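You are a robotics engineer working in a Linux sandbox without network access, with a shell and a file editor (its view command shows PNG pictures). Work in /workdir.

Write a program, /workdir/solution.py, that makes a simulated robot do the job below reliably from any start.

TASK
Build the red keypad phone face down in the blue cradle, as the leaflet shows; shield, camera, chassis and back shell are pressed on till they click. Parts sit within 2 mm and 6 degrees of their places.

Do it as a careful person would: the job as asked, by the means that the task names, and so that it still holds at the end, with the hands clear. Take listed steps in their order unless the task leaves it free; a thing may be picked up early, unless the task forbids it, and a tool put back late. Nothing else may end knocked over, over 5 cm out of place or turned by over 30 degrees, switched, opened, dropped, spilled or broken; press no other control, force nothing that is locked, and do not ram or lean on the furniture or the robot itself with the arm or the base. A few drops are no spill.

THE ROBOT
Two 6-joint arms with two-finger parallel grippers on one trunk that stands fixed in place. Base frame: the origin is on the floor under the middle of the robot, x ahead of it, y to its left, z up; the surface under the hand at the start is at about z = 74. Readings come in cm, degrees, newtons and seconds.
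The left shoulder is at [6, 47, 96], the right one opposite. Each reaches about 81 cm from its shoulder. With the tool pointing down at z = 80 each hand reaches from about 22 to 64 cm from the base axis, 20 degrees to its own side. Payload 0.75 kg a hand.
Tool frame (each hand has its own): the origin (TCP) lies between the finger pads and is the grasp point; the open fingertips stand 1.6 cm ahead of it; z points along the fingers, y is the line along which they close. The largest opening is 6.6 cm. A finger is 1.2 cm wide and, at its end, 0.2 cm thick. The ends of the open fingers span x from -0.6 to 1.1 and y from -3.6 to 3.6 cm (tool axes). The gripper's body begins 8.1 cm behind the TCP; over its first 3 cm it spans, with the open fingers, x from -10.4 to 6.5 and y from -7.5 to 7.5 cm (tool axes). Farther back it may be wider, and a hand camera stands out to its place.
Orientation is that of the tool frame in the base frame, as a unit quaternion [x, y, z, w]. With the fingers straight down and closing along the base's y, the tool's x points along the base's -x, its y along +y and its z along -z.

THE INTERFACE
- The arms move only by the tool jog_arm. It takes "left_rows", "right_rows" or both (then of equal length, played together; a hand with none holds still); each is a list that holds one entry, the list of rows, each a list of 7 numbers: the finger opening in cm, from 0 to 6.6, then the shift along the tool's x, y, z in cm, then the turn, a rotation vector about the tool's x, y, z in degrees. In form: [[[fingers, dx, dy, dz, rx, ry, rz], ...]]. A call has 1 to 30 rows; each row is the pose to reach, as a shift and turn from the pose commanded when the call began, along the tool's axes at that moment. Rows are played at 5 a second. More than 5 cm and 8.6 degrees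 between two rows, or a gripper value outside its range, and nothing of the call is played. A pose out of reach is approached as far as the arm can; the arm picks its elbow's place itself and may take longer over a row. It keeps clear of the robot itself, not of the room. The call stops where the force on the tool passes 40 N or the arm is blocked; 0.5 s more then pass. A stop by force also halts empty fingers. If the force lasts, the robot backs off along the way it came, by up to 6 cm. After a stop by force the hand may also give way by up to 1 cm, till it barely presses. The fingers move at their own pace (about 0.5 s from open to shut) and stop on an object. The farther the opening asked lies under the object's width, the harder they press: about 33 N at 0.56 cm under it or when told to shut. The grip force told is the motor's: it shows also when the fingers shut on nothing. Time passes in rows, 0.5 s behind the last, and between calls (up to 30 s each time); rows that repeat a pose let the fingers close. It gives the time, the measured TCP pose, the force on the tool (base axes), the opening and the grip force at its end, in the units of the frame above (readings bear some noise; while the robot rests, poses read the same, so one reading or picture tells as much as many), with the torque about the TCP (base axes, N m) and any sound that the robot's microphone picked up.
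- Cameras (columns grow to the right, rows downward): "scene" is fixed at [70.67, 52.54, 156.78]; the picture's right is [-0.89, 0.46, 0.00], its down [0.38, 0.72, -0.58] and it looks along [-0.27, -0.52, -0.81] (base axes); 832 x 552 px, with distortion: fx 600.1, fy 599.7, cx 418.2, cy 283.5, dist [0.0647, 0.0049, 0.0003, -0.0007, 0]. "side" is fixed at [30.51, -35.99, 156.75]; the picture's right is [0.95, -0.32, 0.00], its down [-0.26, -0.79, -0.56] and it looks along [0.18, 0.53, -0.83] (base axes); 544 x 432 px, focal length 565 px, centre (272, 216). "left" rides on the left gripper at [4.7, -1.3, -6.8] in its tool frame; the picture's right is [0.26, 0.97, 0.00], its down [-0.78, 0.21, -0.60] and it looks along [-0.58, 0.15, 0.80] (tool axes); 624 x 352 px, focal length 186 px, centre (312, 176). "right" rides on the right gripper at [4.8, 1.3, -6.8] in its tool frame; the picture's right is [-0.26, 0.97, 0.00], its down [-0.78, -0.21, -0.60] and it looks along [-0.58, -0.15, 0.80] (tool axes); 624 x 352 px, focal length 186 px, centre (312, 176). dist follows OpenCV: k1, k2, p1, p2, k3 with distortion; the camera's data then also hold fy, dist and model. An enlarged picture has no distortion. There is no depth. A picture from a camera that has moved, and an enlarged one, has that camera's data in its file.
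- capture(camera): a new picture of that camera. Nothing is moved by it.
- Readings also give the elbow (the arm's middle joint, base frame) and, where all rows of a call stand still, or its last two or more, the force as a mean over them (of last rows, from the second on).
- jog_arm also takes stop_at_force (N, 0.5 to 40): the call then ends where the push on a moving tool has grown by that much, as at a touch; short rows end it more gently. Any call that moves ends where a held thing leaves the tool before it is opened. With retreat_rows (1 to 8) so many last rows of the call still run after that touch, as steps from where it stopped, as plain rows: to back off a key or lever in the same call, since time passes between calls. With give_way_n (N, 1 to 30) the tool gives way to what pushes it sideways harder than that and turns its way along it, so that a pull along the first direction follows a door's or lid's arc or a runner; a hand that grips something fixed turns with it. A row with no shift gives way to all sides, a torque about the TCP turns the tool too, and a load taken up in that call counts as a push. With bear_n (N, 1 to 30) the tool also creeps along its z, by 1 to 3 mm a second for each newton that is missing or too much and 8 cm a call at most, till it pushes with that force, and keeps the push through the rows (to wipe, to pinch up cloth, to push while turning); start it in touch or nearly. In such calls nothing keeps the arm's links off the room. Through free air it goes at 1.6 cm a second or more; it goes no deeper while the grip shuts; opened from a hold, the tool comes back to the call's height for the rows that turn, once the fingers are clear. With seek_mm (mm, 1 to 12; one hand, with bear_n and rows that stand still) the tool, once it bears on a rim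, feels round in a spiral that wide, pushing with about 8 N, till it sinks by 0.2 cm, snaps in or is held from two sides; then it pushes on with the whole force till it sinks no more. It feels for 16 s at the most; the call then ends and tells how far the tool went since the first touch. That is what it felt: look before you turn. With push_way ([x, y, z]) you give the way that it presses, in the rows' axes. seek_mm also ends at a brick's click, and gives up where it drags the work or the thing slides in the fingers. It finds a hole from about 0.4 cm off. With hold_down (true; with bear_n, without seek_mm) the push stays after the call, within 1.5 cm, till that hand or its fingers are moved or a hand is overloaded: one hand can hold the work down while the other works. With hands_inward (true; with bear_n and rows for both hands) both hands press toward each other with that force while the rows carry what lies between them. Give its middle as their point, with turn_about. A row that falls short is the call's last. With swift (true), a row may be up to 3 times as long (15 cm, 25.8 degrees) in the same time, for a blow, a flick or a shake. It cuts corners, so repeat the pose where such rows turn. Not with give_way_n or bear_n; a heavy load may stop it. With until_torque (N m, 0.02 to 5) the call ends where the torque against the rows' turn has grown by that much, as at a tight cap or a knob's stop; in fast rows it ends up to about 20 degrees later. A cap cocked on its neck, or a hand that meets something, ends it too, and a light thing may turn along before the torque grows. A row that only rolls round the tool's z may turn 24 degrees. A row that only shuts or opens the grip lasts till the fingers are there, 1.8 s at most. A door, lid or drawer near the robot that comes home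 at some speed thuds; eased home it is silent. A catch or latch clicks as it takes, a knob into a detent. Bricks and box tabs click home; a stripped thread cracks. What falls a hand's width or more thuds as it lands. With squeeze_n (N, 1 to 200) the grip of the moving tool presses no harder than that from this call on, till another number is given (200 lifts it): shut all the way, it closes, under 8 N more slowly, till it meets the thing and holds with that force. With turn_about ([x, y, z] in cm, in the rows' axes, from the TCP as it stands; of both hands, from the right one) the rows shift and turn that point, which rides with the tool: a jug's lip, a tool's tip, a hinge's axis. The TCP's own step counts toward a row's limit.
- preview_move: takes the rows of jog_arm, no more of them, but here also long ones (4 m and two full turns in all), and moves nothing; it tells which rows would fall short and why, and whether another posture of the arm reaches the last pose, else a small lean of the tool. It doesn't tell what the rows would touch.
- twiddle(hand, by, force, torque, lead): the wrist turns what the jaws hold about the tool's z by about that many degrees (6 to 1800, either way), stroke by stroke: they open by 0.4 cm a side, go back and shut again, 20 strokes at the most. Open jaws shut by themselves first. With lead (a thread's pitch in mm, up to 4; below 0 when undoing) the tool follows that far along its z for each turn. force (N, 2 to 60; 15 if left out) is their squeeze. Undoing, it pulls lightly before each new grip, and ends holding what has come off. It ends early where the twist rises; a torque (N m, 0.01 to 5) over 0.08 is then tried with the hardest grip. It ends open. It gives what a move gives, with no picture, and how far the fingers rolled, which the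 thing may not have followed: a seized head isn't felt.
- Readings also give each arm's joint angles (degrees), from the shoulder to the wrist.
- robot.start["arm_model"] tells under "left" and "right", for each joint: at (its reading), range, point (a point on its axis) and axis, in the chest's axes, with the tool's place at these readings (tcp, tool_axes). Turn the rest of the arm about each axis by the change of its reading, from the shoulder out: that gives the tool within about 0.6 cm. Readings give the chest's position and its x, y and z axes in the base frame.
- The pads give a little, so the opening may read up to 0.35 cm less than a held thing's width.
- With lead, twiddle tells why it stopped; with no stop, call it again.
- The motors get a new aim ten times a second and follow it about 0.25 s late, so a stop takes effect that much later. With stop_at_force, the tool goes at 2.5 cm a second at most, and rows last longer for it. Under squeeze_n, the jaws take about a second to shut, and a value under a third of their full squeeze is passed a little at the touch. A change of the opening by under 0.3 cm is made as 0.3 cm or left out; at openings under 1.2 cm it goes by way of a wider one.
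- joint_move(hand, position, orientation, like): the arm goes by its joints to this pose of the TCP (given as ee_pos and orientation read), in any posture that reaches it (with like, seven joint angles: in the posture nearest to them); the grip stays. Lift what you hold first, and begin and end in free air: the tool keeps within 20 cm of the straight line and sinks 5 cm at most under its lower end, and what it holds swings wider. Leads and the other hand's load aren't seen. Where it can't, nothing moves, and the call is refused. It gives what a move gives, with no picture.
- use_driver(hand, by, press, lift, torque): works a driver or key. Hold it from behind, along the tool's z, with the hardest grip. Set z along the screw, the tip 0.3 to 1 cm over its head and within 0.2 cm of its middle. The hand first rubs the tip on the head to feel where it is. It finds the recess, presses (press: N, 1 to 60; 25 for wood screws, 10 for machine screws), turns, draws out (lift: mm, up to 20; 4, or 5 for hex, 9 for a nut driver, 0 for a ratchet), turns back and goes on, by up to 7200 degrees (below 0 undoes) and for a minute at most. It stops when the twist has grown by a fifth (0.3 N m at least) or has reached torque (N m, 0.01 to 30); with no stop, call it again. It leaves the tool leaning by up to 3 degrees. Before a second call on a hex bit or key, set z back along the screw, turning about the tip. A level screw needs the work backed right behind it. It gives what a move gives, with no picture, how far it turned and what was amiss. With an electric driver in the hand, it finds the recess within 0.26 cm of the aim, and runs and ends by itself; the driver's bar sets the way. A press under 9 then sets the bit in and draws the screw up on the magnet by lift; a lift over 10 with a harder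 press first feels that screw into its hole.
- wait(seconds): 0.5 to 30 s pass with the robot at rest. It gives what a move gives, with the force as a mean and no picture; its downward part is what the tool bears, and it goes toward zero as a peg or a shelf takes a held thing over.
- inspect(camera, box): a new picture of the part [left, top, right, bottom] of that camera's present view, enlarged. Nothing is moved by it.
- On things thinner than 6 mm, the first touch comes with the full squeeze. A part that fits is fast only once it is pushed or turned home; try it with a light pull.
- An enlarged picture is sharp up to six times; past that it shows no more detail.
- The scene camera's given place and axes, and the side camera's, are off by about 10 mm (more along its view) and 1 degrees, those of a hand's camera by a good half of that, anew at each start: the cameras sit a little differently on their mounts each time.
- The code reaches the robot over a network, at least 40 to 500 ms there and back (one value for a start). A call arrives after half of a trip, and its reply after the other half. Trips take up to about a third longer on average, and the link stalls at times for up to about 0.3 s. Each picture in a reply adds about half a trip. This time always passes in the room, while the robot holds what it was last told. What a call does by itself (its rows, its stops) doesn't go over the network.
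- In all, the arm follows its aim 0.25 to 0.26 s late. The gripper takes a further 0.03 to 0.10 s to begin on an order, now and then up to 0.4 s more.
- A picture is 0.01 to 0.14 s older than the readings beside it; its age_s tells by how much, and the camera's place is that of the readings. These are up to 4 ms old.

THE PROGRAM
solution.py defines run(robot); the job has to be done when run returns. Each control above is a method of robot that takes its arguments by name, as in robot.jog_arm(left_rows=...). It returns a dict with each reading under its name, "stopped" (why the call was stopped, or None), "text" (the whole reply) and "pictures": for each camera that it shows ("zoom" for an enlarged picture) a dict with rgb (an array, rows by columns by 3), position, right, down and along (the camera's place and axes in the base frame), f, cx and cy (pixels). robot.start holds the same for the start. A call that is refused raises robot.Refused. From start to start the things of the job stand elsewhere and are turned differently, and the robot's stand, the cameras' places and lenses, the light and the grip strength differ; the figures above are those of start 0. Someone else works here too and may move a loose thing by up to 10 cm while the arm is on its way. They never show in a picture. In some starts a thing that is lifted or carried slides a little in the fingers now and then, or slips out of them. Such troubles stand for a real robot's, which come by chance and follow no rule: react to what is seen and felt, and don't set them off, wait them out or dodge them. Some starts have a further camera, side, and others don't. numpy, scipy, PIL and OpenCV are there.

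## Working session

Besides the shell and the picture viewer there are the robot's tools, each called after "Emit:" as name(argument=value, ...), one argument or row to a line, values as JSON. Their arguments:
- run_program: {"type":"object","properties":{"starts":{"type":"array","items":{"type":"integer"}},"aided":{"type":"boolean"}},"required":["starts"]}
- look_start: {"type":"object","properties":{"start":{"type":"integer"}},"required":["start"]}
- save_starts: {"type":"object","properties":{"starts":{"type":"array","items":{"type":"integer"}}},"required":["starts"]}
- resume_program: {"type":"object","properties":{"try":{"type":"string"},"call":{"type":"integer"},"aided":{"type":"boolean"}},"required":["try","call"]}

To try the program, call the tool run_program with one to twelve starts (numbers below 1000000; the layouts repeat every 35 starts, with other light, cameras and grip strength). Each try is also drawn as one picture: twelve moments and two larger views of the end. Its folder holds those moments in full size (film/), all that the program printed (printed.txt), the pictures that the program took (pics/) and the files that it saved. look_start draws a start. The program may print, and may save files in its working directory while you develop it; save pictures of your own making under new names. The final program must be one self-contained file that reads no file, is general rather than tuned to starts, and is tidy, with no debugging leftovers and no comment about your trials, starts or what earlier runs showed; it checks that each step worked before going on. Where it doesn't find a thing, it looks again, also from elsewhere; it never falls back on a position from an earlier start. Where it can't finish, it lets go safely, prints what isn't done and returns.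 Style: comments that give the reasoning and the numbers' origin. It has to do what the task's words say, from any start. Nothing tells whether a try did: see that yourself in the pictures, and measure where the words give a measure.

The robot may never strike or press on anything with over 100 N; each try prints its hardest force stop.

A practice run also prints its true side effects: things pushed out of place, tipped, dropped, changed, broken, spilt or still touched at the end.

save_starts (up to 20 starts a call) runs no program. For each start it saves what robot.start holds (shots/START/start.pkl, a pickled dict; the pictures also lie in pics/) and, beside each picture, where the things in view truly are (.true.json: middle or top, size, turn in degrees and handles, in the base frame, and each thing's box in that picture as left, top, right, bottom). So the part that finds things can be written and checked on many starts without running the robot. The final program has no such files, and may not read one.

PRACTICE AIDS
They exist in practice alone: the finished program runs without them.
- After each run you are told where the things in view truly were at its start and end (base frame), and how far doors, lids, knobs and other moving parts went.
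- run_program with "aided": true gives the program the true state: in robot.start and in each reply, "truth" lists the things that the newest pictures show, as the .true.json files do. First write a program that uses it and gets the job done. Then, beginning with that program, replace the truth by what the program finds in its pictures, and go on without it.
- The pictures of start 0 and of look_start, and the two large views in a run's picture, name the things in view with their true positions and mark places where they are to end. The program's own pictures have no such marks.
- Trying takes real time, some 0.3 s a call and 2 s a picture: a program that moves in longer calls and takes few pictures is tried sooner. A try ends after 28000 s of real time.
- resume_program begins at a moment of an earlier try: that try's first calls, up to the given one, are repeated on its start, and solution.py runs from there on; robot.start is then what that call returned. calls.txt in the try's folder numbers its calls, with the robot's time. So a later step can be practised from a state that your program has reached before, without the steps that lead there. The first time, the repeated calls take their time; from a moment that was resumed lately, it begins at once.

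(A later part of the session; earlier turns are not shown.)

```bash
cd /workdir && ls && wc -l src/[a-h]_*.py && cat mkr.py
```

```text
build.py
data
final_v1.py
lg.sh
mk.py
mkr.py
pics
py
runs
shots
solution.py
src
src_bak1
src_bak2
src_bak3
src_bak4
src_bak5
src_bak6
src_bak7
src_bak8
src_bak9
start0
v
   219 src/a_geometry.py
   190 src/b_models.py
   181 src/c_vision.py
   328 src/d_arm.py
   186 src/e_space.py
   445 src/f_scene.py
   269 src/g_plan.py
   412 src/h_job.py
  2230 total
# usage: mkr.py START LAST_FITTED part,part [views] -> dev stub for resuming a self-contained try (no saved state)
import sys
s,last,names=sys.argv[1],sys.argv[2],sys.argv[3].split(',')
extra=sys.argv[4] if len(sys.argv)>4 else 'pass'
open('/workdir/solution.py','w').write(f'''import sys; sys.path.insert(0,'/workdir/src')
import dev
from h_job import *
def script(B):
    S=B.scene; P={{p.name:p for p in S.parts}}; k=S.parts.index(P[{last!r}])
    for p in S.parts[:k+1]: S.assume_seated(p); p.fitted=True; B.arms[0].snaps+=p.clicks
    for a in B.arms: a.opening=OPEN; B.insist(a.jump,B.parking(a))
    for a in B.arms[::-1]:
        B.insist(B.find_bench,a)
        for p in sorted(S.parts,key=lambda p:-p.size[0]*p.size[1]):
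            if not p.known and p.pose[1,3]*a.side>0 and p.name!={names[0]!r}: B.insist(B.hunt,p,False)
    {extra}
    for p in S.parts:
        if p.name in {names}: B.fit(p); p.fitted=True
    B.insist(B.finish)
def run(robot): dev.main(robot,script,start='/workdir/shots/{s}/start.pkl')
''')
```

```bash
cd /workdir && cat src/h_job.py
```

```text
from g_plan import *

# ------------------------------------------------------------------ the job

HOVER = 3.0  # height from which a part or its place is first looked at closely
PRESSES = (12, 20, 27, 33)  # N, in turn; push fits take 6 to 30, and the robot stops at 40
# Where to aim, try by try, beside a place. If a part catches three times, the place may be seen a little off.
ASIDE = 0.08 * vector([0, 0, 0, 1, 0, -1, 0, 0], [0, 0, 0, 0, 1, 0, -1, 0], 0)
SQUEEZE = 14  # N; the parts weigh a few grams, and the pads sink in under a hard grip


class Builder:
    def __init__(self, robot):
        left, right = Arm(robot, "left"), Arm(robot, "right")
        left.other, right.other = right, left
        self.scene, self.arms = Scene(), [left, right]
        self.active = None  # the arm that is over the bench; the other one is parked
        self.taken_from, self.hold_seen, self.empty_grips = None, False, 0

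    # ---- getting about

    @staticmethod
    def parking(arm):
        """A pose of the base frame, high and near the shoulder, that leaves the bench to the other arm."""
        return pose(place=arm.linkage.shoulder + [19, -5 * arm.side, 6]) @ DOWN

    def travel(self, arm, joints):
        """Go by the joints, lifted just enough to clear everything, so that a part that slips has a short fall."""
        if self.active not in (None, arm):
            self.park()
        self.active = arm
        relief = Relief(self.scene.things(), 1.2)
        if arm.opening == 0 and not arm.held:
            arm.grip(arm.gap + 0.5)
        # Among the parts there is no room to open the fingers wide.
        if arm.adrift or (not arm.held and relief.depth(arm.tool, finger_points(arm.gap, OPEN)) > -0.3):
            arm.straight(above(arm.tool, 2.5))
        if arm.adrift:
            arm.jump(above(arm.command, 1))
        arm.opening = 0 if arm.held else OPEN
        tools = arm.tool_at(np.linspace(arm.joints, joints, 25))
        points = [BODY_POINTS, finger_points(arm.gap, arm.gap if arm.held else OPEN)[::4]]
        if arm.held:
            points.append(carry(arm.held.grip, arm.held.feet[::3]))
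        lift = relief.depth(tools, np.vstack(points)) + 2
        # Rise and sink at 45 degrees at most between neighbouring points.
        lift = np.clip(np.max(lift - length(tools[:, None, :3, 3] - tools[:, :3, 3]), 1), 0, 25)
        up, down = above(tools[0], np.linspace(0, lift[0], 4)), above(tools[-1], np.linspace(lift[-1], 0, 4))
        path = arm.joints_for(np.vstack([up[1:], above(tools, lift), down[1:]]))
        arm.follow(np.clip(path, *(arm.linkage.limits + [1, -1]).T), 1.8 if arm.held else 2.5)

    def park(self):
        arm = self.active
        if arm and arm.fixes:
            self.travel(arm, arm.linkage.backward(self.parking(arm)))
        elif arm:
            arm.jump(self.parking(arm))
        self.active = None

    @staticmethod
    def insist(step, *arguments):
        """Do a step, afresh if the robot has cut a move short."""
        for _ in range(3):
            with suppress(Stopped):
                return step(*arguments)
        raise Trouble("the arm keeps meeting something")

    # ---- finding things

    def find_bench(self, arm):
        """Calibrate an arm's camera, and find the bench from high above with it."""
        self.park()
        self.active, arm.base = arm, shift(48, 4, 74)  # the middle of the stretch of table that both arms reach
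        for x, y, way in ((33, 12, 0), (36, 18, -15), (30, 6, 15), (38, 8, 0), (33, 22, -25)):
            arm.jump(shift(x, y * arm.side, 103) @ leaning(180 + way * arm.side, -36))
            arm.calibrated = arm.calibrated or calibrate_mount(arm)
            if arm.calibrated and self.scene.look(arm):
                return
        raise Trouble(f"the {arm.hand} camera does not find the cradle")

    def view(self, point, distance=17, whim=0.0):
        """Look at a point of the scene with whichever arm suits; gives the arm and its pictures, if any."""
        planner = Planner(self.scene, None)
        offers = [(*planner.viewpoint(arm, point, distance, whim), arm) for arm in self.arms if arm.fixes]
        cost, tool, arm = min(offers, key=lambda offer: offer[0] + 2 * (offer[2] is not self.active))
        if not np.isfinite(cost):
            return arm, None
        self.travel(arm, arm.joints_for(tool))
        return arm, self.scene.look(arm)

    def sight(self, part, point, distance, whim):
        arm, pictures = self.view(point, distance, whim)
        return bool(pictures) and self.scene.find(arm, part, pictures[0])

    def hunt(self, part, everywhere=True):
        """Find a part: first where it was last, then all over the bench, and once more from other sides."""
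        last = part.centre() * [1, 1, 0] + MAT * UP
        stations = lattice([-15, -5, 6], np.arange(-24, 25, 12), [MAT])
        stations = stations[np.argsort(length(stations - last))]
        views = [(last, 17, 0), (last, 14, 3)]
        if everywhere:
            views += [(point, distance, whim) for distance, whim in ((17, 0), (15, 3)) for point in (*stations, last)]
        for point, distance, whim in views:
            # What shows poorly, or far from the middle of the view, must show again in a view of its own.
            if self.sight(part, point, distance, whim) and (
                    self.scene.shares[part] > 0.6 and length((part.centre() - point)[:2]) < 4 - 2 * part.covers
                    or self.sight(part, part.centre(), 15, 1)):
                return
        if everywhere:
            raise Trouble(f"the {part.name} is nowhere to be seen")

    def survey(self):
        """Find every part. Large ones come first, so that they aren't mistaken for small ones of their colour."""
        parts = sorted(self.scene.parts, key=lambda part: -part.size[0] * part.size[1])
        for arm in self.arms:
            self.insist(arm.jump, self.parking(arm))
        for arm in self.arms[::-1]:
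            self.insist(self.find_bench, arm)
            for part in parts:
                if not part.known and part.pose[1, 3] * arm.side > 0:
                    self.insist(self.hunt, part, False)
        for part in parts:
            if not part.known:
                self.insist(self.hunt, part)

    def check(self, arm, part, across=None):
        """A close look at a part; if it isn't quite where it should be, search around there. False if it isn't seen."""
        part.known = True
        pictures = self.scene.look(arm, part.centre(), across or 2.2 + 0.6 * part.size[1])
        if pictures and self.scene.shares.get(part, 0) < 0.75:
            self.scene.refind(arm, part, pictures)
        if pictures and part is not arm.held:
            self.scene.review(arm, part, pictures)
        # With the right pose 0.6 to 0.85 of a part's edges are found, with a wrong one seldom more than a third.
        seen = bool(pictures) and self.scene.shares.get(part, 1) > 0.45
        part.known = seen or part is arm.held
        # A light host can be knocked out of its place. A cover hides too much of its host to tell.
        if pictures and not part.covers and in_cradle(part.centre()) and self.scene.shares.get(part.host, 1) < 0.3:
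            part.host.known = False
        return seen

    # ---- fine moves

    @staticmethod
    def line_up(arm, tool, within):
        """Come down to 1.3 cm over a pose, again if need be, till the tool is turned as wanted, within degrees."""
        for attempt in range(4):
            if attempt:
                arm.straight(above(tool, 2.5))
            arm.straight(above(tool, 1.3))
            if length(difference(tool, arm.tool)[3:]) < within:
                return

    @staticmethod
    def sink(arm, tool, heights, within):
        """Go down over a pose by fine moves. At the last height, go on till the fingertips are within so many cm.
        False if they stay much farther off."""
        goals = carry(tool, TIP) + np.outer([*heights, *heights[-1:] * 9], UP)
        for number, goal in enumerate(goals):
            miss = (carry(arm.tool, TIP) - goal) / (within * np.array([1, 1, 1.5 + 0.3 * heights[-1] / within]))
            repeats = number - len(heights)
            if repeats >= 0 and length(miss) < 1 + 0.12 * repeats:
                return True
            arm.edge(goal, upright=np.clip(0.6 + 0.3 * repeats, 0.6, 2))
        return length(carry(arm.tool, TIP) - goals[-1]) < 3 * within

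    @staticmethod
    def land(arm, tool, within):
        """Go down the last bit to a pose at which the held part touches. False if it has caught on something."""
        for height in (0.1, -0.02, -0.02, -0.04):
            arm.edge(carry(tool, TIP) + height * UP, touching=True)
            miss = carry(arm.tool, TIP) - carry(tool, TIP)
            if miss[2] < 0.06 and length(miss[:2]) < within:
                return True
        # The lowest wall of a pocket is 1.3 mm high.
        return miss[2] < (0.12 if length(miss[:2]) > within else 0.18)

    # ---- handling

    def pick(self, arm, part, grasp):
        """Take a part and lift it, unless it isn't where the grasp was planned for or the fingers close on it badly."""
        planned, width, square = part.pose, float(grip_width(part, grasp)), is_square(part, grasp)
        self.travel(arm, arm.joints_for(above(part.pose @ grasp, HOVER)))
        for stage in range(2):
            seen = self.check(arm, part)
            if not seen or length(carry(part.pose, part.hull) - carry(planned, part.hull)).max() > 0.25 + 0.02 * width:
                return
            if stage == 0:
                planner, tool = Planner(self.scene, part), part.pose @ grasp
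                spare = planner.spare(planner.roomy, tool, width, (1.1, 0.8, 0.55), 0)
                arm.opening = min(width + spare, OPEN)
                self.line_up(arm, tool, 1.0)
        # Fingers that have shut on nothing were too high.
        tool = above(part.pose @ grasp, -0.04 * min(self.empty_grips, 3))
        if not self.sink(arm, tool, (0.6, 0.2, 0), 0.05):
            return
        arm.grip(0, 1.2, squeeze_n=SQUEEZE)
        self.empty_grips = self.empty_grips + 1 if arm.gap < 0.12 else 0
        # Under this squeeze the opening reads 0.03 to 0.15 cm less than the part's width.
        sunk = (carry(tool, TIP) - carry(arm.tool, TIP))[2]
        if not (width - 0.35 if square else 0.12) < arm.gap < width + 0.08 or sunk > 0.17:
            return
        # The fingers centre the part between them and turn it square to their tips.
        grip = inverse(arm.tool) @ part.pose
        skew = square * np.degrees((grip[:3, :3] @ grasp[:3, 1])[0])
        grip = nudged(grip, [0, -carry(grip, part.body.middle)[1], 0, 0, 0, skew], TIP)
        tool, part.known, self.taken_from = arm.tool, False, arm.tool @ grip
        # A hand that stays down has hold of something fixed as well.
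        for height in (1.5, 2.5):
            arm.straight(above(tool, height))
            if arm.gap > 0.1 and arm.tool[2, 3] > tool[2, 3] + 0.5:
                arm.held, part.grip = part, grip
                part.spread = self.scene.LOOSE / (4 if square else 1)
                self.in_hand(arm)
                return

    def in_hand(self, arm, across=None):
        """Look at the held part, which updates its pose in the fingers. False if it isn't seen there."""
        arm.riders(arm.tool)
        self.hold_seen = self.check(arm, arm.held, across)
        return self.hold_seen

    def aim(self, arm, place, planned):
        """Look at the held part and at the pose that place() gives for it. Gives the tool pose that takes it there,
        raised till the fingers have room. Raises Stopped if the hold, the place or the reach is not as planned."""
        part, seen, welcome = arm.held, self.hold_seen, arm.held.welcome()
        lost = self.in_hand(arm, 3 + 0.6 * part.size[1]) < seen or part.welcome() < welcome
        slip, tool = difference(part.grip, planned), place() @ inverse(part.grip)
        if lost or length(slip[:3]) > 0.3 or length(slip[3:]) > 6 or arm.room(tool) < 0:
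            raise Stopped
        # Fingers that open against its rim jolt the housing. A flat part falls true, so it can be let go 1 mm higher.
        planner, extra = Planner(self.scene, part), 0.1 * part.flat
        return above(tool, np.clip(planner.overlap(planner.tight, tool[None], [arm.gap])[0] + extra, 0, 0.3 + extra))

    def lower(self, arm, place, precise):
        """Bring the held part down to a pose, afresh if it catches on something."""
        part, planned = arm.held, arm.held.grip
        clear = 0.55 if part.covers else 0.3  # the pins and the cradle's guides stand 0.4 high, the pockets' walls 0.2
        within = 0.6 if precise and not part.small else 1.2
        self.travel(arm, arm.joints_for(above(place() @ inverse(planned), HOVER)))
        for attempt, aside in enumerate(ASIDE if precise else ASIDE[:1]):
            if attempt:
                arm.straight(above(arm.tool, clear + 0.1), 0.5)
            tool = self.aim(arm, place, planned)
            # A part that has caught on something may have tilted in the fingers.
            if not attempt or length(difference(tool, arm.tool)[3:]) > 2 * within:
                self.line_up(arm, tool, within)
                if precise:
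                    self.sink(arm, self.aim(arm, place, planned), (clear + 0.6, clear + 0.35), 0.1)
                tool = self.aim(arm, place, planned)
            # What is left of the tool's turn can't be mended now, so aim the part's middle rather than the fingertips.
            turned = arm.tool[:3, :3]
            tool = pose(turned, carry(tool @ part.grip, part.middle) - turned @ carry(part.grip, part.middle) + aside)
            self.sink(arm, tool, (clear + 0.15, clear), 0.035 if precise else 0.2)
            if self.land(arm, tool, 0.1 if precise else 0.5):
                if not (part.flat and precise):
                    return
                # A flat part sinks too little into its place for the arm to tell, but it can be seen to fit.
                self.aim(arm, place, planned)
                if np.abs(part.offset()[:2]).max() < 0.055:
                    return

    def put(self, arm, place, precise):
        """Lower the held part to a pose and let it go; place gives the pose, which follows the latest look."""
        part = arm.held
        self.lower(arm, place, precise)
        planner, width = Planner(self.scene, part), grip_width(part, inverse(part.grip))
        spare = planner.spare(planner.tight, arm.tool, width, (0.8, 0.55), 0.08 if part.flat else 0.03)
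        arm.release()
        arm.grip(max(width + spare, arm.gap + SPARE + 0.1))
        if arm.gap < arm.opening - 0.15:
            # Fingers that have opened against walls would lift them.
            arm.grip((width + arm.gap) / 2)
        arm.straight(above(arm.tool, 2.0), 0.5)
        arm.grip(min(width + 2.5, OPEN))
        # A part that neither is in its place nor shows plainly is sought afresh, from another side.
        part.spread = self.scene.LOOSE
        part.known = precise and self.check(arm, part) and (
            part.seated(0.22 if part.clicks else 0.11) or (self.scene.shares.get(part, 0) > 0.75 and not part.small))

    def deliver(self, arm, bearable):
        """Put the held part in its place (True) or, if this hold won't do for that, where it can be taken afresh."""
        part = arm.held
        planner, grasp = Planner(self.scene, part), inverse(part.grip)[None]
        (cost,), (offer,) = planner.seating(arm, grasp, 0.3)
        if self.hold_seen and part.welcome() and cost < bearable:
            self.put(arm, lambda: part.goal() @ offer, True)
            return True
        spot = planner.detour(self.arms, [(arm, grasp, np.zeros(1))])[3]
        self.put(arm, lambda: self.taken_from if spot is None else spot, False)
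        return False

    def press(self, part):
        """Press on the middle of a part with the shut fingertips till it clicks."""
        top = part.high * UP
        point = carry(part.pose, top)
        arm, tool, edge = Planner(self.scene, part).push(self.arms, point)
        self.travel(arm, arm.joints_for(above(tool, HOVER)))
        if not (self.check(arm, part) and part.welcome() and part.seated(0.3, 5)):
            return
        arm.opening = 0
        tool = pose(place=carry(part.pose, top) - point) @ tool
        self.line_up(arm, tool, 2)
        part.known = False
        if self.sink(arm, tool, (0.6, 0.25), 0.07):
            arm.edge(carry(tool, TIP), touching=True)
            arm.bear_down(edge, PRESSES, max(self.clicks_lacking(part), 1))
        arm.straight(above(arm.tool, 3))
        arm.grip(OPEN)
        part.spread = self.scene.LOOSE
        self.check(arm, part)

    # ---- fitting

    def clicks_lacking(self, part):
        """How many of the push fits up to this part have not been heard to go home, or have popped out since."""
        parts = self.scene.parts
        return sum(each.clicks for each in parts[:parts.index(part) + 1]) - sum(arm.snaps for arm in self.arms)

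    def fit(self, part, under=()):
        """Bring one part into its place. Each round goes on from what is known of the part by then.
        under lists the parts that it will hide. A cover that lands badly may shift them, so it is never set on again
        directly: it is laid aside, and they are looked at once more."""
        tried, puts, presses, lacking, secured = [], 0, 0, 1, not under
        for _ in range(70):
            # The more holds have failed, the more awkward a direct way to the place may be.
            bearable, holding = (9 + 3 * len(tried)) * secured, self.active and self.active.held
            with suppress(Stopped):
                if holding:
                    puts += self.deliver(self.active, bearable)
                elif part.clicks and self.clicks_lacking(part) < (lacking if presses > 1 else 1):
                    return self.scene.assume_seated(part)
                elif not part.welcome():
                    self.refit(part.host)
                    part.known &= not in_cradle(part.centre())
                elif not part.known:
                    self.hunt(part)
                elif not part.clicks and (part.passable() if part.fitted or puts > 2 else part.seated(0.11)):
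                    return
                elif part.clicks and part.seated(0.3, 3.3 if puts < 4 else 5) and presses < 2:
                    presses, lacking = presses + 1, lacking if presses else self.clicks_lacking(part)
                    self.press(part)
                elif not (secured or in_cradle(carry(part.pose, part.feet))):
                    self.secure(under)
                    secured = True
                else:
                    tried, presses = tried + [Planner(self.scene, part).first_hold(self.arms, tried, bearable)], 0
                    self.pick(tried[-1][0], part, tried[-1][1])
                    # Holds that keep failing may rest on a wrong reading of how the part lies.
                    part.known &= bool(self.active.held or len(tried) % 2)
            secured &= not (under and holding and part.grip is None)
        raise Trouble(f"the {part.name} does not go into its place")

    def refit(self, part):
        """Seek a part that seems to have left its place and bring it back, together with all that sits in it.
        A part that has clicked home moves only with its host."""
        while part.clicks:
            part = part.host
        riders = [each for each in self.scene.parts if each.fitted and part in each.seats()]
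        for each in (part, *riders):
            each.known = False
        part.load(riders)
        self.fit(part)
        part.load([])
        for rider in riders:
            self.scene.assume_seated(rider)

    def confirm(self, parts):
        """Look whether parts are still in their places. Gives the first one that isn't, or that a finger hides."""
        arm = self.view(2 * UP, 15)[0]
        for part in parts:
            if not (self.check(arm, part) and part in self.scene.shares and part.passable()):
                return part
        return None

    def secure(self, parts):
        """Before parts get covered, see to it that all of them are in place and that none has popped out."""
        loose = [part for part in parts if not (part.clicks and part.small)]
        while loose and (stray := self.insist(self.confirm, loose)):
            self.refit(stray)
            loose = loose[loose.index(stray) + 1:]
        for part in parts:
            if part.clicks and part.small and self.clicks_lacking(parts[-1]) > 0:
                self.insist(self.press, part)

    def build(self):
        self.survey()
        bare = []
        for part in self.scene.parts:
            self.fit(part, bare if part.covers else ())
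            part.fitted = True
            bare = [part] if part.covers else [*bare, part]
        self.secure(bare)
        if self.clicks_lacking(bare[-1]) > 0:
            raise Trouble("one of the push fits has come loose again")

    def finish(self):
        """Put back a part that is still held, and take the hand away."""
        while self.active and self.active.held:
            self.put(self.active, lambda: self.taken_from, False)
        self.park()


def run(robot):
    builder = Builder(robot)
    try:
        builder.build()
    except (Trouble, robot.Refused) as trouble:
        missing = ", ".join(part.name for part in builder.scene.parts if not part.fitted)
        print(f"Not finished: {trouble}." + f" Not fitted: {missing}." * bool(missing))
    with suppress(Trouble, robot.Refused):
        builder.insist(builder.finish)
```

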